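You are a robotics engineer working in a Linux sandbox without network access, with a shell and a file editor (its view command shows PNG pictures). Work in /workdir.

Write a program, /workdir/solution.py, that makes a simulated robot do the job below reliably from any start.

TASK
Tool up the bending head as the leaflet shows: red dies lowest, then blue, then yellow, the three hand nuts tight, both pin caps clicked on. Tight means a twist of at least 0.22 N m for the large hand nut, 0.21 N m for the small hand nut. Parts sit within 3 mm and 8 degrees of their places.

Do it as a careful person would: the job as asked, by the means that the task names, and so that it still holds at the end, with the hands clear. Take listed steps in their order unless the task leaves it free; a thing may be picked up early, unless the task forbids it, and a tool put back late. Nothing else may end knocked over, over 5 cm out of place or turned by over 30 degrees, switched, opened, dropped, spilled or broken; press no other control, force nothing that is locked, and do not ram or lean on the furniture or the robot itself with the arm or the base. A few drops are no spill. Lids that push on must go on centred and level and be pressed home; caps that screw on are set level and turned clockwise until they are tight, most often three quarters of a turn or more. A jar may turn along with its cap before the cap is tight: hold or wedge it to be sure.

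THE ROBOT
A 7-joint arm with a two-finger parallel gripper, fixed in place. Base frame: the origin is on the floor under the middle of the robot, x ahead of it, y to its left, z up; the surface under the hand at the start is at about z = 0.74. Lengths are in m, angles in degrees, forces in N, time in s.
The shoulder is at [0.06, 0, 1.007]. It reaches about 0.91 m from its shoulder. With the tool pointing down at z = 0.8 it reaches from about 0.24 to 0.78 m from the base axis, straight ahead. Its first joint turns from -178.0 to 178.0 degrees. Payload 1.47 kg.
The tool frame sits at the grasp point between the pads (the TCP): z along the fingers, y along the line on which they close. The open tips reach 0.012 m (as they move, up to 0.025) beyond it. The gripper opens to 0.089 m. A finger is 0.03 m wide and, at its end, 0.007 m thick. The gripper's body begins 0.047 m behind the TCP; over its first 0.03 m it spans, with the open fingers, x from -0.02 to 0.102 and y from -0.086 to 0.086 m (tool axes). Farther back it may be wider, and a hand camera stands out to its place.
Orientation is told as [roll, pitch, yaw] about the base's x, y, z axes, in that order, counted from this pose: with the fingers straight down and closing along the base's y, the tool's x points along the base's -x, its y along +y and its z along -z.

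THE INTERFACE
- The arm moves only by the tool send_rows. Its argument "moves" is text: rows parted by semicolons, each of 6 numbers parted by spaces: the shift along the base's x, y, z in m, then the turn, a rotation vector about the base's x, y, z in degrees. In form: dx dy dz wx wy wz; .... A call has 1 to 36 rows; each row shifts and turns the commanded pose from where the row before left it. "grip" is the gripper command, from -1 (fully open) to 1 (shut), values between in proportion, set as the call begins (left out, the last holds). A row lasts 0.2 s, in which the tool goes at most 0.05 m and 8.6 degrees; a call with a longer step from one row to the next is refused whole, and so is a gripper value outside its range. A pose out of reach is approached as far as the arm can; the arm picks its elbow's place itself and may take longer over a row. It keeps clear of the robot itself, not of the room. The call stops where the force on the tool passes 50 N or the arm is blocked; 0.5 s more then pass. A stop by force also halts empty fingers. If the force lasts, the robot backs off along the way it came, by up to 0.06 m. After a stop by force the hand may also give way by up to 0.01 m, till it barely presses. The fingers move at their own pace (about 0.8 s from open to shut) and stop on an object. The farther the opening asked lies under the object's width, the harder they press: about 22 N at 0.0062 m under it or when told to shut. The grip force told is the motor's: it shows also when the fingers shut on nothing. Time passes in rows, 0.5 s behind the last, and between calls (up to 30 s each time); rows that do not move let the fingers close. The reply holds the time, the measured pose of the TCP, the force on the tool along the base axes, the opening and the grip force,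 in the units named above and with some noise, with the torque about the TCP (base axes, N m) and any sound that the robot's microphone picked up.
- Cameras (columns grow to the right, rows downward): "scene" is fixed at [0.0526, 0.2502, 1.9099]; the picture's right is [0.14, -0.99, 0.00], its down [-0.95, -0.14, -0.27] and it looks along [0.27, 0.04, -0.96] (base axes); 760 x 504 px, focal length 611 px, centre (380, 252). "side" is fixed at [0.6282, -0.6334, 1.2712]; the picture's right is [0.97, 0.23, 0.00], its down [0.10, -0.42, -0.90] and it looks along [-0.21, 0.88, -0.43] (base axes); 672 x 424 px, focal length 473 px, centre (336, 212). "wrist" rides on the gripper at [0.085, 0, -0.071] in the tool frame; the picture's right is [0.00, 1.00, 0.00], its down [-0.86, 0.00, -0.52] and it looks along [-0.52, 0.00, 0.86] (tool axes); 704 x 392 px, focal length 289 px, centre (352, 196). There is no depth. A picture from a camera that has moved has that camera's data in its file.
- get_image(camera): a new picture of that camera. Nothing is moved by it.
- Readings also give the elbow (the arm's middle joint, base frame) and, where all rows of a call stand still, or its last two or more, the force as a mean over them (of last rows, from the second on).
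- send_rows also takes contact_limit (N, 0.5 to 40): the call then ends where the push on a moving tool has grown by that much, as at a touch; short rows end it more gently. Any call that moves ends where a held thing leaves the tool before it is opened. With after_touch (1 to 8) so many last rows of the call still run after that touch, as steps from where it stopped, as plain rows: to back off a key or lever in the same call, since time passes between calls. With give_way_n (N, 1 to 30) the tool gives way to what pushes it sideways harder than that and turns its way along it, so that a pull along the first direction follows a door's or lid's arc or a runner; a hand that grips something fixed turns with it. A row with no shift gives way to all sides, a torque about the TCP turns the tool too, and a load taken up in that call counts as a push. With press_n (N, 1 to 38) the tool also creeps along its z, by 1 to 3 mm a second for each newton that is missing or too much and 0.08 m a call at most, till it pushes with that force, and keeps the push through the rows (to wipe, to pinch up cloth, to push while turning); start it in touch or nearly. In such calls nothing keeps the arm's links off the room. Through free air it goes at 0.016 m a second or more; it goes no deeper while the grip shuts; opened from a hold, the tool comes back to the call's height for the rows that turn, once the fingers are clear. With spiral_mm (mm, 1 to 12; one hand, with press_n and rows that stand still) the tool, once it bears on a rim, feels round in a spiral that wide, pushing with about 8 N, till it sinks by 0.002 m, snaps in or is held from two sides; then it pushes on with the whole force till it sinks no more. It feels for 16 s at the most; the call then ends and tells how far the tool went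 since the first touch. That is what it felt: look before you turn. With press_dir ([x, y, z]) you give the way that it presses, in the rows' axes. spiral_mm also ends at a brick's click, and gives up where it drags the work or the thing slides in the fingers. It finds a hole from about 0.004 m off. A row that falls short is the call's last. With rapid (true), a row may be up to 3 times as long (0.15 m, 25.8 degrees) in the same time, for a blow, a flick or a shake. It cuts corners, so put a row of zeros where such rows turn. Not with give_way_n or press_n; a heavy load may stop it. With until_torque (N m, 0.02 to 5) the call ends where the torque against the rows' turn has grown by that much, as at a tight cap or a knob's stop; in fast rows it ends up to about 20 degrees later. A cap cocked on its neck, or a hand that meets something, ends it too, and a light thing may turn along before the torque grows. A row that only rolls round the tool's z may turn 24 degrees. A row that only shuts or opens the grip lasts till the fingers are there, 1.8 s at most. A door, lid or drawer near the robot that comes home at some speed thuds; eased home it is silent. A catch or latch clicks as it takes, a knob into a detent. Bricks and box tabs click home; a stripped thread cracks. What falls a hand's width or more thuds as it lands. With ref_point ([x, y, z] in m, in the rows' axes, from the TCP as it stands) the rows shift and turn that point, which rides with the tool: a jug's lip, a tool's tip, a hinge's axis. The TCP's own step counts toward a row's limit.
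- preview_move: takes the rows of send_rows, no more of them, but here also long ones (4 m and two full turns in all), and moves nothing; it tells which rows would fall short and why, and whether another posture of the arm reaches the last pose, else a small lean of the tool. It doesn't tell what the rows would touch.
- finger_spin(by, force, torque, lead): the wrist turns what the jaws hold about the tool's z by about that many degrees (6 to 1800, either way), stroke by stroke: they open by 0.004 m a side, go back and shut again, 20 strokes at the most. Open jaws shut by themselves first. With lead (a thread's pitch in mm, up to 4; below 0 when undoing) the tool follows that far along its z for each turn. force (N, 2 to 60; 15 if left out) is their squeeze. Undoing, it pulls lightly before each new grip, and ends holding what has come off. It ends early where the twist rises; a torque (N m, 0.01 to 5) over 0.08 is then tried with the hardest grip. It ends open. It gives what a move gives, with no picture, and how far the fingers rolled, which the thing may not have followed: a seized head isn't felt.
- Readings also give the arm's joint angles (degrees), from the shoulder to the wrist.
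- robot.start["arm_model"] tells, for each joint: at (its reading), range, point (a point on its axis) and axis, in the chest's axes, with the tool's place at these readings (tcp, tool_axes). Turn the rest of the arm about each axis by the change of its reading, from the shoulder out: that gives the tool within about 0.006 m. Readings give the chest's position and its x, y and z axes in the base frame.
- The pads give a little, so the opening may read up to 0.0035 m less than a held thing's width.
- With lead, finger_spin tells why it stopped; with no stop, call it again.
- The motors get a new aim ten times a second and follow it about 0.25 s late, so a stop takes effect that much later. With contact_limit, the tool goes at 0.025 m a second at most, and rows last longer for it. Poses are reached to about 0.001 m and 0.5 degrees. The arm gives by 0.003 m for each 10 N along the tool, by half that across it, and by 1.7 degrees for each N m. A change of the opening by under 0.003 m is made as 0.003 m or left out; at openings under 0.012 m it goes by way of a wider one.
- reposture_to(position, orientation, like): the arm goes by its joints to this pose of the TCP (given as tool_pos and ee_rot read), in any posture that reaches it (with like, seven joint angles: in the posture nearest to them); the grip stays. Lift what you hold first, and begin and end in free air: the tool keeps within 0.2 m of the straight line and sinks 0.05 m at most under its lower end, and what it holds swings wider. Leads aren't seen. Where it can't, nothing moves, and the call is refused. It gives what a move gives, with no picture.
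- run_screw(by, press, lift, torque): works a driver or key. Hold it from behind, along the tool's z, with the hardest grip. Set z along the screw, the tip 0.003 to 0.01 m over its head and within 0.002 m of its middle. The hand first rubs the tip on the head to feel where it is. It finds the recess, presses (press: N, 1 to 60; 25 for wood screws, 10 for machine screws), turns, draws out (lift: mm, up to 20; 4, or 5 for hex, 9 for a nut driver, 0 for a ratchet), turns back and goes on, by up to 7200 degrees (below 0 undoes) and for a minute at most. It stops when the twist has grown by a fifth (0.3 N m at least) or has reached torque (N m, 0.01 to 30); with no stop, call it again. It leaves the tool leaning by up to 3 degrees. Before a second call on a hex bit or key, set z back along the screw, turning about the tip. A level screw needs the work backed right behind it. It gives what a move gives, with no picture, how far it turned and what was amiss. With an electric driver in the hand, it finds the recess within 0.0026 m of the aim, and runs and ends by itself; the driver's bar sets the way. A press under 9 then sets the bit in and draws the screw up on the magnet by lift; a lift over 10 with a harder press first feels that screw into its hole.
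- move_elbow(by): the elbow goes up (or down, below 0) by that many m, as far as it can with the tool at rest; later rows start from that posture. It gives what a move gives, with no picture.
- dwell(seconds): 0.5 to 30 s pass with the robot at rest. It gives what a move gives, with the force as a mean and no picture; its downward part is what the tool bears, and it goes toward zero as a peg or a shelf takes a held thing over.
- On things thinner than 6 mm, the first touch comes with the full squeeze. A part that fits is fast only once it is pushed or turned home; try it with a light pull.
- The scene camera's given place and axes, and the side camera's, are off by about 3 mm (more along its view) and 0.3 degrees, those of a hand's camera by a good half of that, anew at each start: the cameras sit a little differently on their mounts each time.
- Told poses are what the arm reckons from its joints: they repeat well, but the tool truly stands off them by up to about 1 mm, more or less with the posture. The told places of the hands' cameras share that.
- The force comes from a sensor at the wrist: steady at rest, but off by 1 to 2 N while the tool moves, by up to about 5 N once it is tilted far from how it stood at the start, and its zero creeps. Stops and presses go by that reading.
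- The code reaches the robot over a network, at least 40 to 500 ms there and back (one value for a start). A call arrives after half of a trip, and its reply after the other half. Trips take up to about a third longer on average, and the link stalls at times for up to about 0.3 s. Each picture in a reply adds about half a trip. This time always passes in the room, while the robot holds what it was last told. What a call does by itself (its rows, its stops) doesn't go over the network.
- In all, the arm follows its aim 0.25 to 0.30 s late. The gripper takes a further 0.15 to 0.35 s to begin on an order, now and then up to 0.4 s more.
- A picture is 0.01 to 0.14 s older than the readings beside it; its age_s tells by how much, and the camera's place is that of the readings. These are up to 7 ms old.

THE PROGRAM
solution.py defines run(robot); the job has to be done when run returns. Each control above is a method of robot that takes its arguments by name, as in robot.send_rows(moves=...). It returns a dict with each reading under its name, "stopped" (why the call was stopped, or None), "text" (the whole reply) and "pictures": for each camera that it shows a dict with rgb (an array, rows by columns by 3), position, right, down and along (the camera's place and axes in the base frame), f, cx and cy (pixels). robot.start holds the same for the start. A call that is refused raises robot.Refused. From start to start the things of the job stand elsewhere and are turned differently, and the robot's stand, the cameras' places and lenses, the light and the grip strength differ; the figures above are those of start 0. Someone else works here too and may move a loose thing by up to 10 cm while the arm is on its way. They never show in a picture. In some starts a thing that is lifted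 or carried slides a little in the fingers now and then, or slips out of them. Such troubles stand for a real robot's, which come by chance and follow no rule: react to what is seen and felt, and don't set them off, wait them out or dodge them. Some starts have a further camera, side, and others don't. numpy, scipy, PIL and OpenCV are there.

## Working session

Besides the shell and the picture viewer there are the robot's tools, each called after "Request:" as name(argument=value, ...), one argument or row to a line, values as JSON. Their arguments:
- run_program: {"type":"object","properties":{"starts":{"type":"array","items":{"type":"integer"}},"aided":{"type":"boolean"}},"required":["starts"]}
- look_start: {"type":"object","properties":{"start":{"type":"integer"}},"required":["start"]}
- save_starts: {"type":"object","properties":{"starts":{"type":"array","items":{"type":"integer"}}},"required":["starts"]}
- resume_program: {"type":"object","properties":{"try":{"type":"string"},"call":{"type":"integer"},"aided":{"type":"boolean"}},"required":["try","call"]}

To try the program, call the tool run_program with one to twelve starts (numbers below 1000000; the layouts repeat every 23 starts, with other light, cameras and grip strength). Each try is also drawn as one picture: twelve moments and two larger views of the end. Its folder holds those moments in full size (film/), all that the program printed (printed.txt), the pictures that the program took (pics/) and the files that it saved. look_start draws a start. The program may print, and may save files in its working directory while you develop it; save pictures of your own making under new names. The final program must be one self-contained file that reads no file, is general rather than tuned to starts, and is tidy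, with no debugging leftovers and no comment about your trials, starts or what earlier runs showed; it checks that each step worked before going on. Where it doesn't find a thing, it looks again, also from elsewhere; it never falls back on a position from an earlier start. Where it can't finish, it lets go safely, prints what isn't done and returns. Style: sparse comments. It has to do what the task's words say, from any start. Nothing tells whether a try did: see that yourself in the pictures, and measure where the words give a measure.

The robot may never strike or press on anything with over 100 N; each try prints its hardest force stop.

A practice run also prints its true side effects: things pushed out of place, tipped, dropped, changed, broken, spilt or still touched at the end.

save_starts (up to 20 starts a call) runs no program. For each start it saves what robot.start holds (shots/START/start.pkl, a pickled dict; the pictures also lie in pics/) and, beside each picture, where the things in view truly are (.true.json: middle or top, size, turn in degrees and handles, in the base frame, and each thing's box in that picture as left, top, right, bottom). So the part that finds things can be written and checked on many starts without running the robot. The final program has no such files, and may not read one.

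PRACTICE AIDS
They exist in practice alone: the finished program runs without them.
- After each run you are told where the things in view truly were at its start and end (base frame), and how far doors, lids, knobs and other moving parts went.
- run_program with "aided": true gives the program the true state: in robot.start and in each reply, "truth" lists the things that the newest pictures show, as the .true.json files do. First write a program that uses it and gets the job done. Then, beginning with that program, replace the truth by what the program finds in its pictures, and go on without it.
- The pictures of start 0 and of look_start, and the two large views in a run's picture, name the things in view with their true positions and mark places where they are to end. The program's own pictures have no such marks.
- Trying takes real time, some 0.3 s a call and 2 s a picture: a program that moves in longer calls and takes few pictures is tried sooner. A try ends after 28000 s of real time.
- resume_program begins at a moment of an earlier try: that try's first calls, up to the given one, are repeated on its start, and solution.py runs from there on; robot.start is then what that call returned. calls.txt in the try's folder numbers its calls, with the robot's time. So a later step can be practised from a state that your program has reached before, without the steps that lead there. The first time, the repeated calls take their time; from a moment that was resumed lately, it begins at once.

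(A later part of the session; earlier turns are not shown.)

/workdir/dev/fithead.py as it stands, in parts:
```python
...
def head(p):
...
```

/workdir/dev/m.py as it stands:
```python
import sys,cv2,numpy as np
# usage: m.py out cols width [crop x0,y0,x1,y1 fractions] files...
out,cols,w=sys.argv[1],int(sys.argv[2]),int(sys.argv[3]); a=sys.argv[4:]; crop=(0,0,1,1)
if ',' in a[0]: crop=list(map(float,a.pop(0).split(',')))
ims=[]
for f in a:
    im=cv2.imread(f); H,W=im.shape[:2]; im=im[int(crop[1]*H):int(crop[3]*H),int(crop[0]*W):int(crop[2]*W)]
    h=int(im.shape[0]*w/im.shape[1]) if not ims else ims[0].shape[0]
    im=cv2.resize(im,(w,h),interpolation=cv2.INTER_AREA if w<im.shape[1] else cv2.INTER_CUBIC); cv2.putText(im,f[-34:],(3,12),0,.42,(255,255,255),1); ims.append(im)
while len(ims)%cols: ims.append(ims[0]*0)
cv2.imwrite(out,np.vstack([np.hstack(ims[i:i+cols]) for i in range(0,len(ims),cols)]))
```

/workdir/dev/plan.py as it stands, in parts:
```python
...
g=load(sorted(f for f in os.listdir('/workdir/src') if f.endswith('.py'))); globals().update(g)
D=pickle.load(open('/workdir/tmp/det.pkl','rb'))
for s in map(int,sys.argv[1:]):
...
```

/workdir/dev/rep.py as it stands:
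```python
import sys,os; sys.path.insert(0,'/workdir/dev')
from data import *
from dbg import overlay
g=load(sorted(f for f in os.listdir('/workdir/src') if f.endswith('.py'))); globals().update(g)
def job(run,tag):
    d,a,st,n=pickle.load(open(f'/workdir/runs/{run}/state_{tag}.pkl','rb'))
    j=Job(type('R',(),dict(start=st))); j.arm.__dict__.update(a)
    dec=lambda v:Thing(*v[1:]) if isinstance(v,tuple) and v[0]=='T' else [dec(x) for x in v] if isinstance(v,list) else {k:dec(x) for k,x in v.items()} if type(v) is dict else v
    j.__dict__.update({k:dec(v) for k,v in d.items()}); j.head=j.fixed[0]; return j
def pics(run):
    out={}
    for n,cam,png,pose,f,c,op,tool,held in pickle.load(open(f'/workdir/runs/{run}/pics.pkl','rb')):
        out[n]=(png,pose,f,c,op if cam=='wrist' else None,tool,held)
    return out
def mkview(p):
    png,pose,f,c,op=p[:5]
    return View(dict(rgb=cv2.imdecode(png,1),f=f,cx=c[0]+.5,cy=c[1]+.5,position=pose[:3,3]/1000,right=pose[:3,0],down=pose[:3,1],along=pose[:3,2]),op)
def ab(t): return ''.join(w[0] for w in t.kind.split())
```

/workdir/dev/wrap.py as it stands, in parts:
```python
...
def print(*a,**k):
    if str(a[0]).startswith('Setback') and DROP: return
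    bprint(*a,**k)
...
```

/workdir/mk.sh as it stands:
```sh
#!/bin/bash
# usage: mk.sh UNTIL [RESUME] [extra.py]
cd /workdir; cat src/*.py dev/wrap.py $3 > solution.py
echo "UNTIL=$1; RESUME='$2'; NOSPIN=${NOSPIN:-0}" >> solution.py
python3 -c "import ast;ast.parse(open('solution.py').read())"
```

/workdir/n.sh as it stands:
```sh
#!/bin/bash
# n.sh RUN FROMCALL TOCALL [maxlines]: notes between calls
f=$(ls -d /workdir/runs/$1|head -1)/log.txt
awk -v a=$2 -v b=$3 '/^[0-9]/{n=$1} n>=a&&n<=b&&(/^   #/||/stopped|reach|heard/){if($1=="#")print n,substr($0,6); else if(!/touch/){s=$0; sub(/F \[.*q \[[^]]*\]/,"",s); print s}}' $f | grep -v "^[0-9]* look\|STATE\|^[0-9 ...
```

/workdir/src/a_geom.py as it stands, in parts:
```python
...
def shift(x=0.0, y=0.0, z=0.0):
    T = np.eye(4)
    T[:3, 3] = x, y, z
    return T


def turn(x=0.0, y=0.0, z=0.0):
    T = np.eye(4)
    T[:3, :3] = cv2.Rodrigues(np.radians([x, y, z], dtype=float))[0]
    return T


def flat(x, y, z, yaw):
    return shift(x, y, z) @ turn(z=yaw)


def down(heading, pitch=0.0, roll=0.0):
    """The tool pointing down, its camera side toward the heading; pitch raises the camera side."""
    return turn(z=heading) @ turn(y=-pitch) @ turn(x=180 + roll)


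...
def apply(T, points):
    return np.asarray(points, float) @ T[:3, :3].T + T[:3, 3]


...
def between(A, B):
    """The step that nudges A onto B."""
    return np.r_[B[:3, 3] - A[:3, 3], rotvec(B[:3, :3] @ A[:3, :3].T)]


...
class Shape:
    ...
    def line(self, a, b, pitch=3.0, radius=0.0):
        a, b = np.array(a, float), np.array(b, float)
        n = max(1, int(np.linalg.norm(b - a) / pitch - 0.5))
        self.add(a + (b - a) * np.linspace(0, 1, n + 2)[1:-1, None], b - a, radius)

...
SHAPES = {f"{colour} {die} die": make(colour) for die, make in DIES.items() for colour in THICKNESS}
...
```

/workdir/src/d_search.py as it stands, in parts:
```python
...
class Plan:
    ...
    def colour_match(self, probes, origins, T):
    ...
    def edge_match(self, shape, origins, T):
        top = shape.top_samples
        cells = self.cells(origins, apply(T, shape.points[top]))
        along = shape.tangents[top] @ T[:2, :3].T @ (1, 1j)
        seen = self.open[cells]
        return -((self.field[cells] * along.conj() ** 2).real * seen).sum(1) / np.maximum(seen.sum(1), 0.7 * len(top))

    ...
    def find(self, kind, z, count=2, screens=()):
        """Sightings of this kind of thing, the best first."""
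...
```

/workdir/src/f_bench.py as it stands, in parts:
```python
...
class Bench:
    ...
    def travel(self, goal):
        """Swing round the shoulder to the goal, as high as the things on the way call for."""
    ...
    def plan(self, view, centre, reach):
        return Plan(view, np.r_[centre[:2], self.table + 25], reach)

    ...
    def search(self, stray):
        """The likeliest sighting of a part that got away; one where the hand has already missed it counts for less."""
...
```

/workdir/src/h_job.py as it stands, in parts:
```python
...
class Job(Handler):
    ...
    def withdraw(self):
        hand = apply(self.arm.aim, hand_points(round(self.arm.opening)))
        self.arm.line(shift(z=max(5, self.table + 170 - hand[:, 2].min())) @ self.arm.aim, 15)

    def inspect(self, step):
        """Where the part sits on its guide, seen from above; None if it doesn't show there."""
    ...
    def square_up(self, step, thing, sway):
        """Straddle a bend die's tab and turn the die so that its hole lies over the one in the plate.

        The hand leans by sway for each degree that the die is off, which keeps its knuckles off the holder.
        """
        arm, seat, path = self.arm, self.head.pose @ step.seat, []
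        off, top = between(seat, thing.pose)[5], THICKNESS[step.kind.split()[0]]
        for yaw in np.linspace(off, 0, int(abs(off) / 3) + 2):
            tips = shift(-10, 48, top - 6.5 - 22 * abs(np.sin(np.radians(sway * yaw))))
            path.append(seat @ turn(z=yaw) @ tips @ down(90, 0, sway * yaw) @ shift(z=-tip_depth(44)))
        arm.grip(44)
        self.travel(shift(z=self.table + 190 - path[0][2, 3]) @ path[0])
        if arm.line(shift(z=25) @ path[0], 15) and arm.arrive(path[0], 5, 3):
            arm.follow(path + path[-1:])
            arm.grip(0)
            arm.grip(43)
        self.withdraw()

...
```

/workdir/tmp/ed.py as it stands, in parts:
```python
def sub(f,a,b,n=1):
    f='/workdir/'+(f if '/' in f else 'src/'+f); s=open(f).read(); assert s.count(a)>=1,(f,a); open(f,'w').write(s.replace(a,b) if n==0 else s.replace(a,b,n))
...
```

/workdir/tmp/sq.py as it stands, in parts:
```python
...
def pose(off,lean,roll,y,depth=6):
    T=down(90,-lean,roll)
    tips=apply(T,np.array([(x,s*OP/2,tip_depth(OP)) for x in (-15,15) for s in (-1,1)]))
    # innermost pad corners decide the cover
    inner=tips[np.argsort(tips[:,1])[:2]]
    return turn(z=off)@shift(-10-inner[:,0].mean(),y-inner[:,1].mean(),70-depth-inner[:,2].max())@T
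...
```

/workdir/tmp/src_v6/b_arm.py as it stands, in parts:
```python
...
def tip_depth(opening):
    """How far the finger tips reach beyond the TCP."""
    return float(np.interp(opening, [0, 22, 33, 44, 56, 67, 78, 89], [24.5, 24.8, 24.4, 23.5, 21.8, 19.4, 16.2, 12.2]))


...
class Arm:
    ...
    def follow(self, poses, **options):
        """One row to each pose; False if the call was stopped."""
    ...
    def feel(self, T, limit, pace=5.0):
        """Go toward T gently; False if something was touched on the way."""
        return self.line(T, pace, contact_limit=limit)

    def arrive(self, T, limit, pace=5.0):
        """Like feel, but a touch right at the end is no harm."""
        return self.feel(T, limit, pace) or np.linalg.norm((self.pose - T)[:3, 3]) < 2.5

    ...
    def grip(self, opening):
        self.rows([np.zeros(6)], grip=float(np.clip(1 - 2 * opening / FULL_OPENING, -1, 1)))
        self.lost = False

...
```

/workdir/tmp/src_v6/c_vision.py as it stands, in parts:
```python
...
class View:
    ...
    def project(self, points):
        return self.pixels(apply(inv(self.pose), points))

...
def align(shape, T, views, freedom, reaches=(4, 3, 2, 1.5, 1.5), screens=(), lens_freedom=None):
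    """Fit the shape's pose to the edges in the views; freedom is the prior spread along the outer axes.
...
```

```bash
cd /workdir; echo 41; W=170 ./n.sh 032_start41 495 560; awk '$1>=508 && $1<=525' runs/032_start41/log.txt | sed 's/q \[[^]]*\]//' | cut -c1-230; echo 47; ./n.sh 032_start47 55 92;  ./n.sh 032_start47 178 225; echo 51; ./n.sh 032_start51 145 215; echo 54; ./n.sh 032_start54 265 315
```

```text
41
500 hold small hand nut  ([ 1.2 , 0.97, -0.18]), [ 0 , 0 , -0.17])) 0.75
502 lower small hand nut end [ 63.96 -8.87 157.74] short 0 True calls 1
509 1411.3 finger_spin 1 {'by': 1140, 'force': 15, 'torque': 0.3, 'lead': 1.33} [ 63.4 -7.3 159.5] ['fingers rolled: 182.0', 'strokes: 4', 'stopped: the twist at the wris
524 twist 0.25
525 SETBACK the small hand nut is not tight
528 seat small hand nut [-0.33 -0.57 0.64 0 0 17.1 ] 0.79
530 grip small hand nut [ 64 -8 132] [ 48 552 898 -15 -0 0] cost 0 w 26 skew 0 stops 0 open 38
534 lower small hand nut end [ 63.67 -7.57 158.15] short 0 True calls 1
535 1450.5 start_thread 16 {'until_torque': 0.2} [ 63.6 -7.6 158.4] ['stopped in row 2: the torque grew by the amount asked
539 1470.8 finger_spin 1 {'by': 1140, 'force': 15, 'torque': 0.3, 'lead': 1.33} [ 64.1 -8.2 158.6] ['fingers rolled: 1.0', 'strokes: 2', 'stopped: the twist at the wrist 
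543 twist 0.36
546 seat small hand nut [ 0.15 -1 -0.43 0 0 14.28] 0.74
552 grip tie bar [ 142 -136 8] [ 38 398 768 -1 -0 0] cost 0 w 28 skew 0 stops 0 open 40
558 hold tie bar  ([-1.53, 0.44, -0.53]), [ 0 , 0 , -0.54])) 0.95
508 1376.9 finger_spin 1 {'by': 1140.0, 'force': 15.0, 'torque': 0.3, 'lead': 1.33} [ 63.6  -8.2 159.5] F [1.1, 1.6, -1.9] M [-0.28, 0.14, 0.03] w 39.3 0.0  ['fingers rolled: 900.0', 'strokes: 6']
509 1411.3 finger_spin 1 {'by': 1140.0, 'force': 15.0, 'torque': 0.3, 'lead': 1.33} [ 63.4  -7.3 159.5] F [1.5, 1.5, -1.8] M [-0.26, 0.21, 0.03] w 39.5 0.1  ['fingers rolled: 182.0', 'strokes: 4', 'stopped: the twist at the wrist 
510 1412.9 tighten 1 {'grip': 1.0} [ 63.4  -7.4 159.5] F [1.5, 1.3, -1.4] M [-0.14, 0.38, -0.04] w 28.1 20.8  
511 1414.3 tighten 2  [ 63.4  -7.2 159.5] F [1.7, 1.8, -1.5] M [-0.34, 0.1, 0.3] w 28.1 21.3  
512 1415.7 tighten 2  [ 63.4  -7.2 159.5] F [1.6, 1.8, -1.6] M [-0.25, 0.23, 0.28] w 28.1 20.9  
513 1417.0 tighten 2  [ 63.4  -7.2 159.4] F [1.2, 1.7, -1.9] M [-0.32, 0.07, 0.26] w 28.1 20.9  
514 1418.5 tighten 2  [ 63.6  -7.2 159.4] F [1.4, 1.6, -1.7] M [-0.24, 0.21, 0.18] w 28.1 20.6  
515 1420.0 tighten 2  [ 63.6  -7.2 159.4] F [1.6, 1.6, -1.8] M [-0.26, 0.18, 0.11] w 27.6 21.1  
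516 1421.4 tighten 2  [ 63.5  -7.1 159.3] F [1.5, 1.6, -1.5] M [-0.18, 0.29, 0.15] w 27.6 20.6  
517 1422.8 tighten 2  [ 63.5  -7.1 159.3] F [1.5, 1.5, -1.5] M [-0.32, 0.14, 0.19] w 27.3 20.8  
518 1424.3 tighten 2  [ 63.6  -7.  159.3] F [1.5, 1.6, -1.7] M [-0.26, 0.18, 0.16] w 27.3 20.5  
519 1425.7 tighten 2  [ 63.7  -7.  159.3] F [1.3, 1.6, -1.8] M [-0.33, 0.07, 0.13] w 26.8 21.0  
520 1427.1 tighten 2  [ 63.7  -7.  159.3] F [0.9, 1.8, -1.6] M [-0.22, 0.25, 0.04] w 26.8 21.6  
521 1428.5 tighten 2  [ 63.8  -7.  159.3] F [1.6, 1.7, -1.5] M [-0.22, 0.3, -0.04] w 26.5 21.0  
522 1430.0 tighten 2  [ 63.9  -7.  159.3] F [3.4, 3.6, -1.7] M [-0.31, 0.12, 0.21] w 26.0 19.9  
523 1431.5 tighten 2  [ 63.9  -7.  159.3] F [1.8, 1.9, -1.7] M [-0.25, 0.19, 0.31] w 26.0 21.1  
524 1433.1 let_go 1 {'grip': 0.16} [ 63.9  -7.  159.3] F [1.2, 1.8, -1.7] M [-0.31, 0.16, 0.03] w 37.2 0.1  
525 1434.7 line 3  [ 62.9  -8.1 194.2] F [0.9, 1.5, -1.9] M [-0.28, 0.13, 0.04] w 37.2 0.0  
47
64 seat red bend die [-0.47 -0.11 0.52 0 0 2.31] 0.99
74 seat red bend die [-0.24 0.12 0.46 0 0 1.9 ] 0.98
84 seat red bend die [-0.27 -0.18 0.52 0 0 1.31] 1.00
90 grip blue bend die [-131 -174 13] [ 70 421 766 -84 -0 0] cost 0 w 72 skew 0 stops 0 open 84
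183 grip red clamp die [-465 -93 15] [ 93 691 778 -106 0 0] cost 0 w 42 skew 0 stops 0 open 54
189 hold red clamp die  ([ 1.15, -0.46, -0.09]), [-0 , 0 , 0.15])) 0.82
191 lower red clamp die end [-46.52 23.56 78.22] short 0 True calls 1
195 375.6 move_elbow 1 {'by': 0.2} [ -9 23 214.7] ['out of reach, approached as far as the arm can: row 1']
196 seat red clamp die [-0.37 0.03 3.04 0 0 -0.2 ] 0.80
196 SETBACK the red clamp die is not on its seat
199 378.8 move_elbow 1 {'by': 0.2} [ -9.2 22.9 214.7] ['out of reach, approached as far as the arm can: row 1']
200 seat red clamp die [ 0.13 0.04 -0.76 0 0 -0.24] 0.86
202 seat red clamp die [-0.07 -0.05 -0.49 0 0 -0.23] 0.80
208 grip blue clamp die [-407 -18 13] [ 86 695 774 -50 -0 0] cost 0 w 42 skew 0 stops 0 open 54
214 hold blue clamp die  ([ 1.09, -0.3 , -0.14]), [-0 , 0 , -0.13])) 0.99
216 lower blue clamp die end [-46.66 23.24 103.96] short 0 True calls 1
220 seat blue clamp die [ 0.08 0.25 -0.86 0 0 0.16] 1.00
51
147 grip red clamp die [-324 -54 15] [ 23 462 778 -56 -0 0] cost 0 w 42 skew 0 stops 0 open 54
152 SETBACK the red clamp die was not gripped
155 seat red clamp die None
158 changes [[-322, 19, 10]]
160 examine red clamp die ([-312, 18, 15]), 'down', [-0, -0, -1]), '0.98', False) 3.0s
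163 grip red clamp die [-313 18 15] [ 19 526 778 118 0 -0] cost 0 w 42 skew 0 stops 0 open 54
169 hold red clamp die  ([ 0.06, 0.91, -0.7 ]), [-0 , 0 , 0.5])) 0.77
179 lower red clamp die end [-47.45 23.96 76.86] short 16 False calls 9
182 hold red clamp die  ([-1.19, -0.32, -3.34]), [ 0.54, -7.4 , 0.21])) 0.79
182 SETBACK the red clamp die has shifted in the hand
184 hold red clamp die  ([-0.07, -0.01, 0.05]), [-0 , -0 , -0.02])) 0.79
189 setdown red clamp die [-216 24 15] down [-0 -0 -1] 11s
191 seat red clamp die None
194 changes [[-221, 33, 10]]
196 examine red clamp die ([-218, 25, 15]), 'down', [-0, -0, -1]), '0.98', False) 3.9s
199 grip red clamp die [-217 24 15] [ 6 524 778 121 0 -0] cost 0 w 42 skew 0 stops 0 open 54
205 hold red clamp die  ([ 0.09, -0.31, 0.08]), [-0 , 0 , -0.1])) 0.77
207 lower red clamp die end [-47.62 23.28 77.35] short 0 True calls 1
211 seat red clamp die [ 0.03 -0.5 -0.97 0 0 -0.02] 0.99
54
268 grip yellow wiper die [ -88 -174 11] [ 61 338 771 -73 -0 0] cost 0 w 32 skew 0 stops 0 open 44
273 SETBACK the yellow wiper die was not gripped
276 seat yellow wiper die None
279 changes [[-158, -156, 10]]
281 examine yellow wiper die ([-152, -161, 11]), 'down', [-0, -0, -1]), '1.00', False) 2.9s
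284 grip yellow wiper die [-152 -161 11] [ 70 373 767 -67 0 0] cost 43 w 32 skew 15 stops 1 open 86
289 SETBACK the yellow wiper die was not gripped
292 seat yellow wiper die None
295 changes [[-159, -161, 10]]
297 examine yellow wiper die ([-151, -167, 11]), 'down', [-0, -0, -1]), '1.00', False) 2.8s
300 grip yellow wiper die [-151 -167 11] [ 68 379 761 24 0 0] cost 106 w 71 skew 0 stops 1 open 83
305 hold yellow wiper die  ([-0.16, 0.2 , -0.42]), [-0 , 0 , -0.29])) 0.71
310 setdown yellow wiper die [-240 -120 11] down [-0 -0 -1] 7s
313 changes [[-247, -121, 10], [-172, -151, 10], [63, -29, 92]]
315 examine yellow wiper die ([-240, -120, 11]), 'down', [-0, -0, -1]), '0.91', False) 3.0s
```

```bash
cd /workdir; awk '$1>=53 && $1<=84' runs/032_start47/log.txt | sed 's/q \[[^]]*\]//' | cut -c1-150 | grep -v get_image | head -24; grep "STATE 1 " runs/032_start47/log.txt; cat > tmp/drag.py <<'E'
def sq(j,step,off,target,y,depth,mode):
    arm,seat,path=j.arm,j.head.pose@step.seat,[]; sway=.65
    for yaw in np.linspace(off,target,int(abs(target-off)/3)+2):
        tips=shift(-10,y,30-depth-22*abs(np.sin(np.radians(sway*yaw))))
        path.append(seat@turn(z=yaw)@tips@down(90,0,sway*yaw)@shift(z=-tip_depth(44)))
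    arm.grip(44); j.travel(shift(z=j.table+190-path[0][2,3])@path[0]); arm.line(shift(z=25)@path[0],15); ok=arm.feel(path[0],5,3)
    if mode==0: arm.follow(path+path[-1:]); arm.grip(0)
    else: arm.follow(path[:-1]); arm.grip(0); arm.follow(path[-1:]*3)
    f=arm.force; arm.grip(43); j.withdraw(); return ok,f
def extra(j):
    step=j.steps[0]; t=j.fitted.pop(); seat=j.head.pose@step.seat
    for y,depth,mode in ((48,6.5,0),(48,6.5,1),(45,6.5,0),(45,6.5,1),(45,5,1),(42,6.5,0)):
        out=[]
        for target in (4,0,-4,0):
            off=between(seat,t.pose)[5]; ok,f=sq(j,step,off,target,y,depth,mode); t=j.inspect(step); out.append((target,ok,round(float(between(seat,t.pose)[5]),2),f.tolist()))
        bprint(y,depth,mode,out)
E
./mk.sh 1 /workdir/runs/032_start47/state_1.pkl tmp/drag.py
```

```text
53 105.2 travel 5  [ 49.5   7.1 214.8] F [-0.2, 0.0, 0.3] M [0.01, -0.03, 0.02] w 78.4 0.1  
55 106.8 square_up 1 {'grip': 0.01} [ 49.3   7.1 214.7] F [-0.1, 0.0, 0.4] M [0.01, -0.02, 0.01] w 44.3 0.0  
56 111.3 travel 19  [ -7.6  49.  189.6] F [-0.2, 0.0, 0.4] M [0.02, -0.02, 0.02] w 44.3 0.1  
57 113.1 line 6  [ -7.4  48.6 110.1] F [-0.1, -0.1, 0.5] M [0.02, -0.02, 0.01] w 44.3 0.1  
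58 115.5 line 9 {'contact_limit': 5.0} [-7.4 48.7 84.8] F [0.2, 0.2, 0.6] M [0.02, 0.0, -0.01] w 44.3 0.1  
59 116.8 square_up 4  [-8.8 51.  83.8] F [8.7, 10.9, -7.4] M [-0.65, -0.02, -0.82] w 44.3 0.1  
60 118.2 square_up 1 {'grip': 1.0} [-11.   51.6  85.5] F [7.3, 10.7, 0.0] M [-0.26, 0.16, -0.66] w 36.3 27.6  
61 119.8 square_up 1 {'grip': 0.03} [-10.9  51.4  85.5] F [-0.1, -0.2, 0.2] M [0.05, -0.02, 0.01] w 42.8 0.1  
62 122.0 line 8  [-10.5  47.5 191.7] F [-0.3, -0.1, 0.0] M [0.02, -0.04, 0.01] w 42.8 0.0  
63 124.0 travel 7  [ -0.3 -42.1 213.6] F [0.0, 0.0, 0.2] M [0.02, 0.0, 0.02] w 42.8 0.1  
65 125.1 square_up 1 {'grip': 0.01} [ -0.3 -42.1 213.6] F [-0.1, 0.0, 0.3] M [0.01, -0.02, 0.01] w 42.8 0.2  
66 127.2 travel 7  [-11.3  47.5 190.1] F [-0.3, -0.2, 0.4] M [0.04, -0.04, 0.01] w 42.8 0.1  
67 128.9 line 6  [-10.6  47.8 111.6] F [-0.5, -0.1, 0.7] M [0.04, -0.06, 0.01] w 42.8 0.0  
68 131.4 line 9 {'contact_limit': 5.0} [-11.8  47.3  86.1] F [-0.1, -0.4, 0.2] M [0.07, -0.01, 0.01] w 42.8 0.0  
69 132.6 square_up 3  [-10.6  48.5  87.1] F [-0.2, -0.2, 0.2] M [0.05, -0.03, 0.01] w 42.8 0.0  
70 133.7 square_up 1 {'grip': 1.0} [-10.6  48.3  86.4] F [-1.7, 0.4, 0.5] M [-0.02, 0.0, -0.07] w 36.0 27.7  
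71 134.9 square_up 1 {'grip': 0.03} [-10.5  48.3  86.3] F [0.0, -0.1, 0.3] M [0.03, -0.01, 0.01] w 42.8 0.1  
72 137.1 line 8  [-10.   47.4 193.3] F [0.0, 0.1, 0.0] M [0.0, 0.0, 0.01] w 42.8 0.0  
73 139.1 travel 7  [ -0.1 -42.1 214.4] F [-0.1, 0.0, 0.3] M [0.02, -0.01, 0.01] w 42.8 0.1  
75 140.2 square_up 1 {'grip': 0.01} [ -0.1 -42.  214.3] F [0.0, 0.1, 0.0] M [0.01, 0.0, 0.01] w 42.8 0.1  
76 142.2 travel 7  [-11.4  47.7 189.9] F [-0.3, -0.3, 0.2] M [0.05, -0.04, 0.01] w 42.8 0.1  
77 143.9 line 6  [-11.4  47.4 112.3] F [0.2, -0.3, 0.5] M [0.06, 0.03, 0.01] w 42.8 0.1  
78 146.3 line 9 {'contact_limit': 5.0} [-11.5  47.3  86.1] F [0.2, -0.2, 0.2] M [0.04, 0.04, 0.01] w 42.8 0.0  
79 147.5 square_up 3  [-9.8 48.  86.6] F [-0.1, 0.0, 0.4] M [0.01, -0.01, 0.01] w 42.8 0.0  
   # STATE 1 call 84
```

Request:
resume_program(
  try="032_start47",
  call=84,
)

```text
start 47: the program ran to its end; ended at 537 s after 252 calls; force stops 0; side effects: none; picture: runs/033_start47/film.png
truly, at the start (base frame, m): large bend die middle [0.299, 0.633, 0.755], turned -130.0 degrees; medium bend die middle [0.209, 0.393, 0.753], turned -15.0 degrees; small bend die middle [0.437, 0.624, 0.751], turned -69.0 degrees; large clamp die middle [0.03, 0.686, 0.755], turned 167.0 degrees; medium clamp die middle [0.123, 0.699, 0.753], turned -144.0 degrees; small clamp die middle [0.205, 0.803, 0.751], turned 47.0 degrees; large wiper die middle [0.523, 0.219, 0.755], turned 176.0 degrees; medium wiper die middle [0.318, 0.301, 0.753], turned -140.0 degrees; small wiper die middle [0.522, 0.05, 0.751], turned -61.0 degrees; large pressure die middle [0.571, 0.14, 0.755], turned -139.0 degrees; medium pressure die middle [0.601, 0.372, 0.753], turned 69.0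 degrees; small pressure die middle [0.656, 0.029, 0.751], turned 132.0 degrees; drive pin middle [0.211, 0.677, 0.799], turned 54.0 degrees; tie bar middle [0.726, 0.172, 0.748], turned 175.0 degrees; small hand nut middle [0.387, 0.21, 0.754], turned -156.0 degrees; large hand nut middle [0.225, 0.519, 0.754], turned -33.0 degrees
truly, at the end (base frame, m): large bend die middle [0.43, 0.43, 0.795], turned -45.0 degrees; medium bend die middle [0.209, 0.393, 0.753], turned -15.0 degrees; small bend die middle [0.437, 0.624, 0.751], turned -69.0 degrees; large clamp die middle [0.03, 0.686, 0.755], turned 167.0 degrees; medium clamp die middle [0.123, 0.699, 0.753], turned -144.0 degrees; small clamp die middle [0.205, 0.803, 0.751], turned 47.0 degrees; large wiper die middle [0.523, 0.219, 0.755], turned 176.0 degrees; medium wiper die middle [0.318, 0.301, 0.753], turned -140.0 degrees; small wiper die middle [0.522, 0.05, 0.751], turned -61.0 degrees; large pressure die middle [0.571, 0.14, 0.755], turned -139.0 degrees; medium pressure die middle [0.601, 0.372, 0.753], turned 69.0 degrees; small pressure die middle [0.656, 0.029, 0.751], turned 132.0 degrees; drive pin middle [0.211, 0.677, 0.799], turned 54.0 degrees; tie bar middle [0.726, 0.172, 0.748], turned 175.0 degrees; small hand nut middle [0.387, 0.21, 0.754], turned -156.0 degrees; large hand nut middle [0.225, 0.519, 0.754], turned -33.0 degrees
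48 6.5 0 [(4, True, 3.46, [1.2, -1.1, 0.6]), (0, True, 1.92, [-1.4, 0.1, 0.2]), (-4, True, 0.56, [2.0, 5.6, 0.1]), (0, True, 1.14, [0.8, -0.7, 0.8])]
48 6.5 1 [(4, True, 3.97, [0.7, 0.2, 2.7]), (0, True, 1.02, [-0.6, -0.4, 0.4]), (-4, True, -2.73, [-0.8, -0.7, 2.6]), (0, True, 0.19, [-1.1, -1.8, 1.0])]
45 6.5 0 [(4, True, 4.07, [1.7, -0.4, 0.1]), (0, True, 0.88, [0.5, 0.2, 0.6]), (-4, True, -2.45, [-1.4, -0.7, 3.3]), (0, True, 0.16, [0.2, -0.8, 1.1])]
45 6.5 1 [(4, True, 4.2, [1.3, -0.5, 0.6]), (0, True, 1.09, [0.1, -0.6, 0.4]), (-4, True, -2.77, [0.9, -1.1, 2.8]), (0, True, 0.25, [2.4, 0.5, 0.5])]
45 5 1 [(4, True, 3.9, [0.9, -0.9, 2.7]), (0, True, 1.29, [0.6, -1.0, -0.1]), (-4, True, -2.68, [-0.9, -1.8, 2.2]), (0, True, 0.59, [1.5, -0.1, 0.3])]
42 6.5 0 [(4, True, 4.0, [0.2, -2.1, 1.0]), (0, True, 0.76, [0.6, 0.1, 1.2]), (-4, True, -3.31, [1.4, 0.4, 3.4]), (0, True, -0.05, [2.3, 0.5, 0.2])]
fitted 0
calls 336 real 179 s cpu 8
```

```bash
cd /workdir; cat > tmp/e1.py <<'E'
import sys; sys.path.insert(0,'/workdir/tmp')
from ed import *
sub('h_job.py','shift(-10, 48, top - 6.5 - 22','shift(-10, 44, top - 6 - 22')
sub('h_job.py','''            arm.follow(path + path[-1:])
            arm.grip(0)
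            arm.grip(43)
''','''            arm.follow(path[:-1])
            arm.grip(0)
            arm.follow(path[-1:] * 3)
            arm.grip(43)
''')
E
python3 tmp/e1.py; cat > tmp/drag.py <<'E'
def upset(j,step,target):
    arm,seat,path=j.arm,j.head.pose@step.seat,[]; sway=.65
    for yaw in np.linspace(0,target,int(abs(target)/3)+2):
        tips=shift(-10,44,30-6-22*abs(np.sin(np.radians(sway*yaw))))
        path.append(seat@turn(z=yaw)@tips@down(90,0,sway*yaw)@shift(z=-tip_depth(44)))
    arm.grip(44); j.travel(shift(z=j.table+190-path[0][2,3])@path[0]); arm.line(shift(z=25)@path[0],15); arm.arrive(path[0],5,3)
    arm.follow(path+path[-1:]); f=arm.force; j.withdraw(); return f
def extra(j):
    step=j.steps[0]; t=j.fitted.pop(); seat=j.head.pose@step.seat
    for target in (8,12,15,18,22,27,-9,-12,-16,-20,-28):
        f=upset(j,step,target); t=j.inspect(step); out=[between(seat,t.pose)[5]]; n=PX.n
        for sway in (0.65,0.95,0.4):
            j.square_up(step,t,sway); t=j.inspect(step); out.append(between(seat,t.pose)[5])
            if abs(out[-1])<1.2: break
        bprint(target,f,np.array(out),'calls',n,PX.n)
        if abs(out[-1])>3: break
E
./mk.sh 1 /workdir/runs/032_start47/state_1.pkl tmp/drag.py
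```

```text
(no output)
```

Request:
resume_program(
  try="032_start47",
  call=84,
)

```text
start 47: the program ran to its end; ended at 490 s after 209 calls; force stops 0; side effects: none; picture: runs/034_start47/film.png
truly, at the start (base frame, m): large bend die middle [0.299, 0.633, 0.755], turned -130.0 degrees; medium bend die middle [0.209, 0.393, 0.753], turned -15.0 degrees; small bend die middle [0.437, 0.624, 0.751], turned -69.0 degrees; large clamp die middle [0.03, 0.686, 0.755], turned 167.0 degrees; medium clamp die middle [0.123, 0.699, 0.753], turned -144.0 degrees; small clamp die middle [0.205, 0.803, 0.751], turned 47.0 degrees; large wiper die middle [0.523, 0.219, 0.755], turned 176.0 degrees; medium wiper die middle [0.318, 0.301, 0.753], turned -140.0 degrees; small wiper die middle [0.522, 0.05, 0.751], turned -61.0 degrees; large pressure die middle [0.571, 0.14, 0.755], turned -139.0 degrees; medium pressure die middle [0.601, 0.372, 0.753], turned 69.0 degrees; small pressure die middle [0.656, 0.029, 0.751], turned 132.0 degrees; drive pin middle [0.211, 0.677, 0.799], turned 54.0 degrees; tie bar middle [0.726, 0.172, 0.748], turned 175.0 degrees; small hand nut middle [0.387, 0.21, 0.754], turned -156.0 degrees; large hand nut middle [0.225, 0.519, 0.754], turned -33.0 degrees
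truly, at the end (base frame, m): large bend die middle [0.43, 0.43, 0.795], turned -44.0 degrees; medium bend die middle [0.209, 0.393, 0.753], turned -15.0 degrees; small bend die middle [0.437, 0.624, 0.751], turned -69.0 degrees; large clamp die middle [0.03, 0.686, 0.755], turned 167.0 degrees; medium clamp die middle [0.123, 0.699, 0.753], turned -144.0 degrees; small clamp die middle [0.205, 0.803, 0.751], turned 47.0 degrees; large wiper die middle [0.523, 0.219, 0.755], turned 176.0 degrees; medium wiper die middle [0.318, 0.301, 0.753], turned -140.0 degrees; small wiper die middle [0.522, 0.05, 0.751], turned -61.0 degrees; large pressure die middle [0.571, 0.14, 0.755], turned -139.0 degrees; medium pressure die middle [0.601, 0.372, 0.753], turned 69.0 degrees; small pressure die middle [0.656, 0.029, 0.751], turned 132.0 degrees; drive pin middle [0.211, 0.677, 0.799], turned 54.0 degrees; tie bar middle [0.726, 0.172, 0.748], turned 175.0 degrees; small hand nut middle [0.387, 0.21, 0.754], turned -156.0 degrees; large hand nut middle [0.225, 0.519, 0.754], turned -33.0 degrees
8 [0.2 0.  0.4] [4.95 0.65] calls 92 103
12 [ 0.3 -0.6  0.4] [10.04  1.08] calls 111 122
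15 [ 0.1 -0.4  0.3] [12.42  0.93] calls 130 141
18 [ 0.4 -0.6  0.6] [15.59  0.99] calls 149 160
22 [-0.3 -0.2  0.3] [19.31  0.45] calls 168 179
27 [-0.1 -0.4  0.2] [24.74  0.55] calls 187 198
-9 [-0.2 -0.1  0.3] [-2.94  0.35] calls 206 217
-12 [-0.7  0.5  0.4] [-4.7   0.59] calls 225 236
-16 [-0.7  0.6  0.2] [-9.59  0.39] calls 244 255
-20 [-1.1  0.9  0.6] [-13.63   0.31] calls 263 274
-28 [-1.   0.9  0. ] [-22.07   0.98] calls 282 293
fitted 0
calls 293 real 181 s cpu 8
```

```bash
cd /workdir; python3 - <<'E'
import re
for l in open('runs/034_start47/log.txt'):
    m=re.search(r'F \[(.*?)\]',l)
    if m and (max(abs(float(x)) for x in m.group(1).split(','))>3.5 or 'touch' in l): print(re.sub(r'q \[.*?\]','',l).strip()[:170])
E
```

```text
229 387.8 line 9 {'contact_limit': 5.0} [-7.5 45.5 87.9] F [-0.4, -0.8, 0.9] M [0.09, -0.04, 0.06] w 43.7 0.2  ['stopped in row 9 touch']
249 418.7 square_up 4  [-7.1 48.5 85.2] F [9.6, 10.2, -6.6] M [-0.57, 0.01, -0.82] w 43.7 0.0
250 420.1 square_up 1 {'grip': 1.0} [-8.2 47.6 87.7] F [3.9, 3.8, 0.2] M [-0.02, -0.19, 0.04] w 36.0 28.0
251 421.2 square_up 3  [-9.3 47.  88. ] F [4.4, 4.1, -0.1] M [-0.01, -0.27, 0.09] w 36.0 28.1
268 449.7 square_up 5  [-7.4 48.5 85. ] F [9.7, 10.6, -7.1] M [-0.62, -0.01, -0.8] w 43.7 0.1
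269 451.2 square_up 1 {'grip': 1.0} [-9.6 49.  86.6] F [7.3, 10.7, 0.2] M [-0.58, 0.02, -0.68] w 36.9 28.1
270 452.4 square_up 3  [-9.9 49.7 86.3] F [11.9, 16.8, -1.2] M [-1.62, -0.13, -1.5] w 36.3 28.0
287 481.4 square_up 8  [-7.7 48.2 85.2] F [9.8, 10.8, -7.2] M [-0.66, -0.07, -0.84] w 42.8 0.1
288 483.3 square_up 1 {'grip': 1.0} [-9.8 48.7 86.4] F [8.4, 11.0, -0.2] M [-0.69, 0.15, -0.78] w 36.9 27.8
289 484.4 square_up 3  [-10.1  49.5  86.2] F [12.2, 17.6, -1.8] M [-1.69, -0.02, -1.54] w 36.3 28.8
290 485.6 square_up 1 {'grip': 0.03} [-7.6 49.9 85.1] F [14.9, 13.9, -9.7] M [-0.9, -0.01, -1.18] w 41.8 0.0
```

```bash
cd /workdir; cat > tmp/e1.py <<'E'
import sys; sys.path.insert(0,'/workdir/tmp')
from ed import *
sub('h_job.py','''            tips = shift(-10, 44, top - 6 - 22 * abs(np.sin(np.radians(sway * yaw))))
            path.append(seat @ turn(z=yaw) @ tips @ down(90, 0, sway * yaw) @ shift(z=-tip_depth(44)))
''','''            lean = sway * max(yaw, 0)
            tips = shift(-10, 44, top - 5.5 - 22 * np.sin(np.radians(lean)))
            path.append(seat @ turn(z=yaw) @ tips @ down(90, 0, lean) @ shift(z=-tip_depth(44)))
''')
sub('h_job.py','The hand leans by sway for each degree that the die is off, which keeps its knuckles off the holder.','For each degree that the tab is turned toward the holder, the hand leans away from that by sway.')
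E
python3 tmp/e1.py; sed -i 's/for target in (8,12,15,18,22,27,-9,-12,-16,-20,-28)/for target in (-10,-13,-17,-21,-28,-34,9,13,17,22)/' tmp/drag.py; ./mk.sh 1 /workdir/runs/032_start47/state_1.pkl tmp/drag.py
```

```text
(no output)
```

Request:
resume_program(
  try="032_start47",
  call=84,
)

```text
start 47: the program ran to its end; ended at 476 s after 201 calls; force stops 0; side effects: none; picture: runs/035_start47/film.png
truly, at the start (base frame, m): large bend die middle [0.299, 0.633, 0.755], turned -130.0 degrees; medium bend die middle [0.209, 0.393, 0.753], turned -15.0 degrees; small bend die middle [0.437, 0.624, 0.751], turned -69.0 degrees; large clamp die middle [0.03, 0.686, 0.755], turned 167.0 degrees; medium clamp die middle [0.123, 0.699, 0.753], turned -144.0 degrees; small clamp die middle [0.205, 0.803, 0.751], turned 47.0 degrees; large wiper die middle [0.523, 0.219, 0.755], turned 176.0 degrees; medium wiper die middle [0.318, 0.301, 0.753], turned -140.0 degrees; small wiper die middle [0.522, 0.05, 0.751], turned -61.0 degrees; large pressure die middle [0.571, 0.14, 0.755], turned -139.0 degrees; medium pressure die middle [0.601, 0.372, 0.753], turned 69.0 degrees; small pressure die middle [0.656, 0.029, 0.751], turned 132.0 degrees; drive pin middle [0.211, 0.677, 0.799], turned 54.0 degrees; tie bar middle [0.726, 0.172, 0.748], turned 175.0 degrees; small hand nut middle [0.387, 0.21, 0.754], turned -156.0 degrees; large hand nut middle [0.225, 0.519, 0.754], turned -33.0 degrees
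truly, at the end (base frame, m): large bend die middle [0.43, 0.43, 0.795], turned -44.0 degrees; medium bend die middle [0.209, 0.393, 0.753], turned -15.0 degrees; small bend die middle [0.437, 0.624, 0.751], turned -69.0 degrees; large clamp die middle [0.03, 0.686, 0.755], turned 167.0 degrees; medium clamp die middle [0.123, 0.699, 0.753], turned -144.0 degrees; small clamp die middle [0.205, 0.803, 0.751], turned 47.0 degrees; large wiper die middle [0.523, 0.219, 0.755], turned 176.0 degrees; medium wiper die middle [0.318, 0.301, 0.753], turned -140.0 degrees; small wiper die middle [0.522, 0.05, 0.751], turned -61.0 degrees; large pressure die middle [0.571, 0.14, 0.755], turned -139.0 degrees; medium pressure die middle [0.601, 0.372, 0.753], turned 69.0 degrees; small pressure die middle [0.656, 0.029, 0.751], turned 132.0 degrees; drive pin middle [0.211, 0.677, 0.799], turned 54.0 degrees; tie bar middle [0.726, 0.172, 0.748], turned 175.0 degrees; small hand nut middle [0.387, 0.21, 0.754], turned -156.0 degrees; large hand nut middle [0.225, 0.519, 0.754], turned -33.0 degrees
-10 [-0.1  0.3  0.2] [-4.8   0.51] calls 92 103
-13 [-0.6  0.7  0.3] [-7.56  0.12] calls 111 122
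-17 [-0.4  0.1  0.4] [-10.6    0.33] calls 130 141
-21 [-0.2 -0.1  0.4] [-14.8    0.67] calls 149 160
-28 [-0.2  0.4 -0.6] [-22.86   0.15] calls 168 179
-34 [-1.   2.6  3.9] [-31.54   0.05] calls 187 198
9 [ 0.4 -0.4  0.5] [6.41 1.14] calls 206 217
13 [ 0.5 -0.4  0.6] [10.85  1.07] calls 225 236
17 [ 0.3 -0.2  0.5] [14.68  0.96] calls 244 255
22 [ 0.1 -0.5  0.4] [20.34  1.25  0.91] calls 263 285
fitted 0
calls 285 real 151 s cpu 7
```

```bash
cd /workdir; cat > tmp/forces.py <<'E'
import re,sys
for l in open(f'/workdir/runs/{sys.argv[1]}/log.txt'):
    m=re.search(r'F \[(.*?)\]',l)
    if m and (max(abs(float(x)) for x in m.group(1).split(','))>3.5 or 'touch' in l): print(re.sub(r'q \[.*?\]','',l).strip()[:170])
E
python3 tmp/forces.py 035_start47
```

```text
184 316.3 upset 14  [ 7.9 47.4 80.3] F [-1.0, 2.6, 3.9] M [0.16, -0.02, 0.04] w 43.1 1.2
```

```bash
cd /workdir; echo 41; ./n.sh 032_start41 405 460;echo 51; ./n.sh 032_start51 425 490; ./n.sh 032_start51 600 650; echo 56; ./n.sh 032_start56 176 215
```

```text
41
407 grip pin cap [ -52 -134 8] [ 64 446 770 -4 -0 0] cost 0 w 18 skew 0 stops 0 open 30
413 hold pin cap  ([ 1.52, -0.25, 3.14]), [ 0, -0, 0])) 0.67
415 hold pin cap  ([-2.46, 0.72, 2.25]), [-0, -0, 0])) 0.72
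417 hold pin cap  ([0.59, 0.06, 0.33]), [0, 0, 0])) 0.69
419 lower pin cap end [ 11.4 -74.65 154.54] short 0 True calls 1
420 1037.5 line 6 {'contact_limit': 28.0} [ 10.9 -74.5 155.4] ['heard: snap']
424 seat pin cap [-1.19 -0.16 0.96 0 0 0 ] 0.82
430 SETBACK the pin cap is not where it was
433 seat pin cap None
436 changes []
444 examine pin cap ([117, 104, 8]), 'down', [-0, -0, -1]), '0.83', False_) 13.8s
447 grip pin cap [117 104 8] [ 43 667 768 -10 2 10] cost 27 w 18 skew 0 stops 1 open 30
452 hold pin cap  False 0.62
457 setdown pin cap [216 48 8] down [-0 -0 -1] 9s
460 changes [[216, 55, 10]]
51
425 grip pin cap [ 340 -159 8] [-56 592 771 -4 -0 0] cost 0 w 18 skew 0 stops 0 open 30
431 hold pin cap  ([-0.64, -0.19, -0.04]), [0, 0, 0])) 0.78
433 lower pin cap end [ 12.44 -74.83 148.72] short 0 True calls 1
434 935.0 line 6 {'contact_limit': 28.0} [ 11.7 -75.3 149.6] ['heard: snap']
438 seat pin cap [-0.68 -0.45 0.82 0 0 0 ] 0.80
448 SETBACK the pin cap is not where it was
451 seat pin cap None
454 changes []
462 examine pin cap ([143, 34, 8]), 'down', [-0, -0, -1]), '0.78', False_) 12.4s
465 grip pin cap [143 34 8] [-29 600 771 -66 18 8] cost 33 w 18 skew 0 stops 1 open 30
470 hold pin cap  ([-0.82, 0.64, 0.77]), [-0, 0, -0])) 0.54
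475 setdown pin cap [216 24 8] down [-0 -0 -1] 8s
478 changes [[214, 27, 10]]
486 examine pin cap ([217, 24, 8]), 'down', [-0, -0, -1]), '0.81', False_) 12.8s
489 grip pin cap [217 24 8] [-35 632 771 -25 -0 0] cost 0 w 18 skew 0 stops 0 open 30
602 twist 0.4
605 seat large hand nut [-0.39 -0.05 -0.1 0 0 35.96] 0.76
611 SETBACK the large hand nut is not where it was
614 seat large hand nut None
617 changes []
625 examine large hand nut ([ 116, -119, 13]), 'down', [-0, -0, -1]), '0.79', False_) 13.3s
628 grip large hand nut [ 116 -119 13] [-36 456 777 -99 10 -2] cost 16 w 37 skew 0 stops 1 open 49
633 hold large hand nut  ([ 0.69, 0.66, -0.12]), [-0.05, -0 , -0.29])) 0.90
638 setdown large hand nut [ 168 -168 13] down [-0 -0 -1] 7s
641 changes [[167, -165, 10]]
649 examine large hand nut ([ 167, -167, 13]), 'down', [-0, -0, -1]), '0.86', False_) 12.8s
56
184 SETBACK the drive pin is not where it was
187 seat drive pin None
189 seat yellow bend die [ 0.21 -0.03 0.54 0 0 0.06] 1.00
192 changes []
200 examine drive pin ([-448, -7, 59]), 'down', [ 0.04, 0.04, -1 ]), '0.62', True_) 31.6s
202 grip drive pin [-448 -7 59] [ 80 677 860 -10 2 2] cost 0 w 18 skew 0 stops 0 open 30
208 hold drive pin  ([-0.86, 0.11, 1.02]), [ 0 , -0 , 0.01])) 0.82
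210 lower drive pin end [ -3.35 33.86 148.01] short 0 True calls 1
214 seat drive pin [-0.36 0.39 0.02 0 0 0 ] 0.84
```

```bash
cd /workdir; R=runs/032_start56; ls $R | grep "^01[89]\|^020" | tr '\n' ' '; grep -n "look " $R/log.txt | awk -F: '$1>230 && $1<300' | cut -c1-200; python3 dev/m.py tmp/v1.png 2 760 $(ls $R/018[0-4]*look.jpg $R/019*look.jpg $R/0200_exam*.jpg)
```

```text
0181_look.jpg 0184_look.jpg 0184_rec.jpg 0187_noseat.jpg 0189_seat_yellow_bend_die.jpg 0192_chg.jpg 0194_look.jpg 0200_exam_drive_pin.jpg 0208_hold_drive_pin.jpg 234:   # look 1.4s [('ywd', 1.0), ('bcd', 1.0), ('ycd', 1.0), ('lhn', 0.91), ('shn', 0.92), ('pc', 0.86), ('pc', 0.83)] known 15
237:   # look 1.4s [('tb', 1.0), ('bpd', 1.0), ('rpd', 1.0), ('ypd', 1.0), ('rwd', 1.0), ('ywd', 0.94), ('pc', 0.83)] known 15
240:   # look 1.7s [('tb', 1.0), ('ypd', 1.0), ('rwd', 1.0), ('bwd', 0.98)] known 15
243:   # look 1.1s [('tb', 1.0), ('bpd', 1.0), ('bwd', 1.0), ('rwd', 1.0), ('bcd', 1.0), ('rcd', 1.0)] known 15
246:   # look 1.6s [('bcd', 1.0), ('rcd', 1.0), ('pc', 0.83), ('dp', 0.54)] known 16
250:   # look 1.1s [('bcd', 1.0), ('rcd', 0.83), ('pc', 0.85)] known 15
266:   # look 0.4s [('bcd', 1.0), ('dp', 0.68)] known 16
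```

View /workdir/tmp/v1.png

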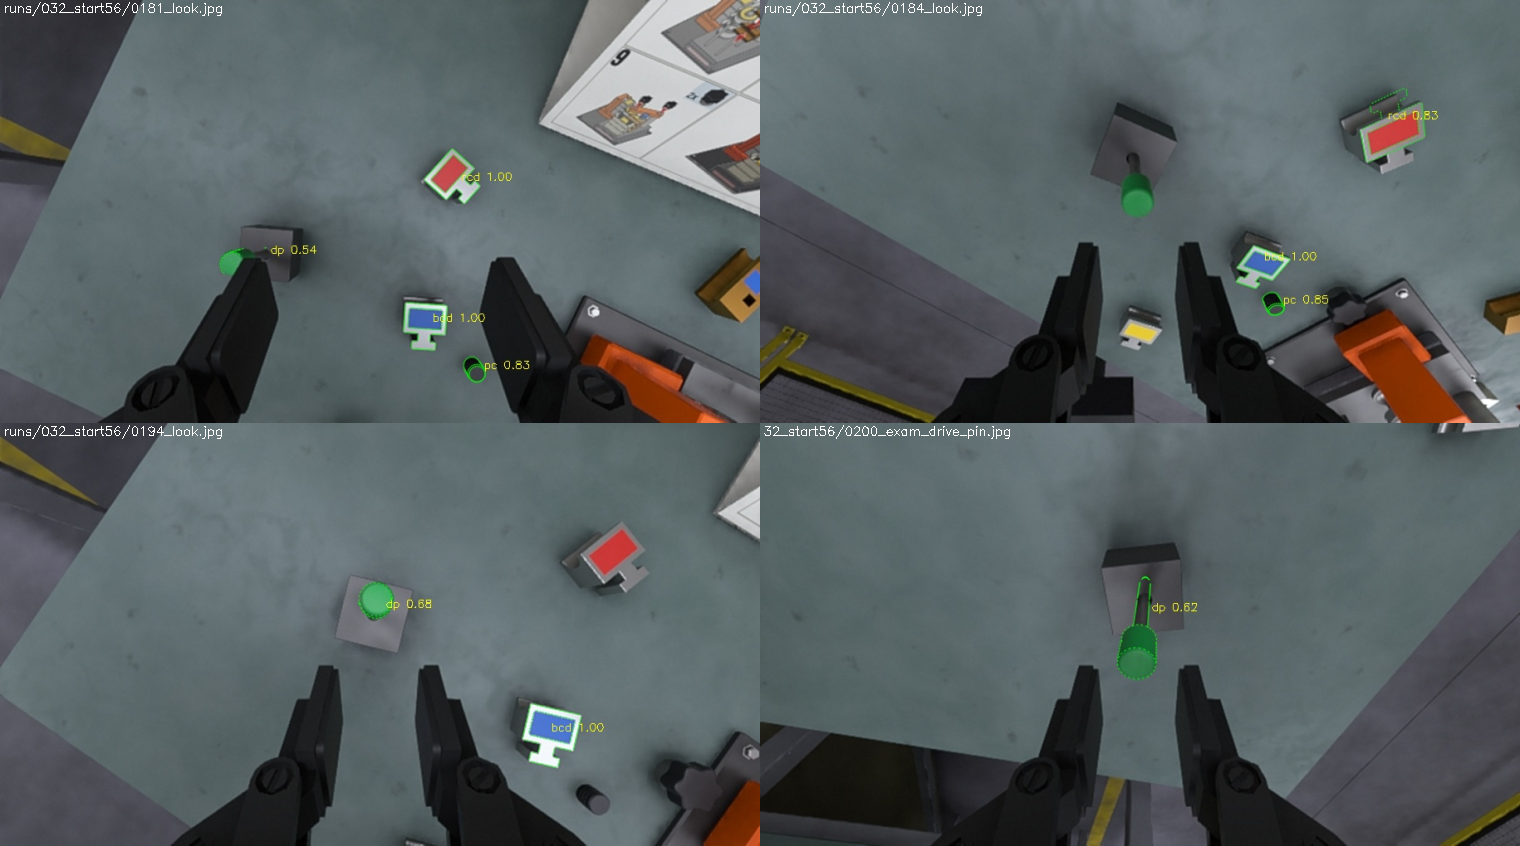

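```bash
cd /workdir; sed -n '/^def drive_pin_shape/,/^def /p;/^def stand_shape/,/^def /p' src/a_geom.py; cat > tmp/pin56.py <<'E'
import sys; sys.path.insert(0,'/workdir/dev')
from rep import *
np.set_printoptions(precision=2,suppress=True)
R='032_start56'; j=job(R,'r184'); P=pics(R); sh=SHAPES['drive pin']
true=shift(172,664,j.table+5)
for n in (181,184,194,196,198,200):
    if n not in P: continue
    v=mkview(P[n]); v.rgb=v.rgb; p=j.plan(v,true[:3,3],200)
    px=v.project(apply(true,sh.probes[0][1])).round().astype(int); hsv=cv2.cvtColor(v.rgb.astype(np.float32),cv2.COLOR_RGB2HSV)[px[:,1],px[:,0]]
    T,share,_=align(sh,true,[v],(4,4,0,0,0,0),(6,4,2,1.5)); place,turned=T[None,:2,3],flat(0,0,T[2,3],0)
    print(n,'hsv',hsv.mean(0),'at',T[:3,3],'share %.2f edge %.2f colour %.2f'%(share,p.edge_match(sh,place,turned)[0],p.colour_match(sh.probes,place,turned)[0]),[(t.pose[:2,3],round(t.score,2)) for t in p.find('drive pin',j.table+5,3)])
E
python3 tmp/pin56.py; grep -ho "('dp', [0-9.]*)" runs/032_start*/log.txt | awk '{print $2}' | tr -d ')' | sort -g | awk '{a[NR]=$1} END{print NR,a[1],a[int(NR*.1)],a[int(NR*.25)],a[int(NR*.5)],a[NR]}'; for s in 41 46 47 48 49 50 51 52 53 54 55 56; do grep -B8 "grip drive pin" runs/032_start$s/log.txt | grep -o "('dp', [0-9.]*)" | tr '\n' ' '; done
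```

```text
def drive_pin_shape():
    """Origin at the tip."""
    s = Shape(360, [(1, 0, -0.06)], "green")
    s.circle(0, 0, 8.7, 107.4, 24)
    s.circle(0, 0, 8.95, 86.5, 24)
    s.rod(0, 0, 8.95, 86.5, 106.5, 2.5)
    s.rod(0, 0, 3.96, 36, 86.5, 2.5)
    s.underside()
    s.rod(0, 0, 3.96, 4, 36, 2.5)
    s.rod(0, 0, 2, 0, 4)
    s.circle(0, 0, 2.8, 1, 48)
    s.probe("green", arc(0, 0, 4.5, 8), 108)
    return s


def post_shape(radius, height):
181 hsv [143.53   0.53 143.5 ] at [175.96 665.7  744.87] share 0.82 edge 0.30 colour 1.00 [(array([175.99, 665.76]), np.float64(0.55)), (array([175.71, 665.97]), np.float64(0.53)), (array([176.86, 665.93]), np.float64(0.28))]
184 hsv [143.08   0.54 123.88] at [175.49 665.93 744.87] share 0.53 edge 0.51 colour 1.00 [(array([175.67, 665.98]), np.float64(0.51)), (array([175.67, 665.93]), np.float64(0.49)), (array([175.67, 665.88]), np.float64(0.46))]
194 hsv [139.94   0.56 156.12] at [175.63 665.54 744.87] share 0.73 edge 0.68 colour 1.00 [(array([175.63, 665.46]), np.float64(0.75)), (array([176.22, 667.01]), np.float64(0.72)), (array([175.09, 666.61]), np.float64(0.66))]
196 hsv [145.7    0.49 102.38] at [175.48 666.03 744.87] share 0.49 edge 0.50 colour 1.00 [(array([175.55, 666.17]), np.float64(0.52)), (array([175.5 , 666.05]), np.float64(0.48)), (array([175.68, 666.56]), np.float64(0.44))]
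198 hsv [139.22   0.72 100.62] at [175.56 666.39 744.87] share 0.64 edge 0.56 colour 1.00 [(array([175.59, 666.41]), np.float64(0.66)), (array([175.55, 666.38]), np.float64(0.65)), (array([175.62, 666.42]), np.float64(0.64))]
200 hsv [142.66   0.53 114.25] at [174.29 665.6  744.87] share 0.26 edge 0.40 colour 1.00 [(array([175.3 , 666.83]), np.float64(0.66)), (array([175.24, 666.86]), np.float64(0.66)), (array([175.22, 666.83]), np.float64(0.64))]
29 0.54 0.58 0.68 0.76 0.9
('dp', 0.76) ('dp', 0.62) ('dp', 0.58) ('dp', 0.64) ('dp', 0.68) ('dp', 0.72) ('dp', 0.71) ('dp', 0.81) ('dp', 0.76) ('dp', 0.82) ('dp', 0.81) 
```

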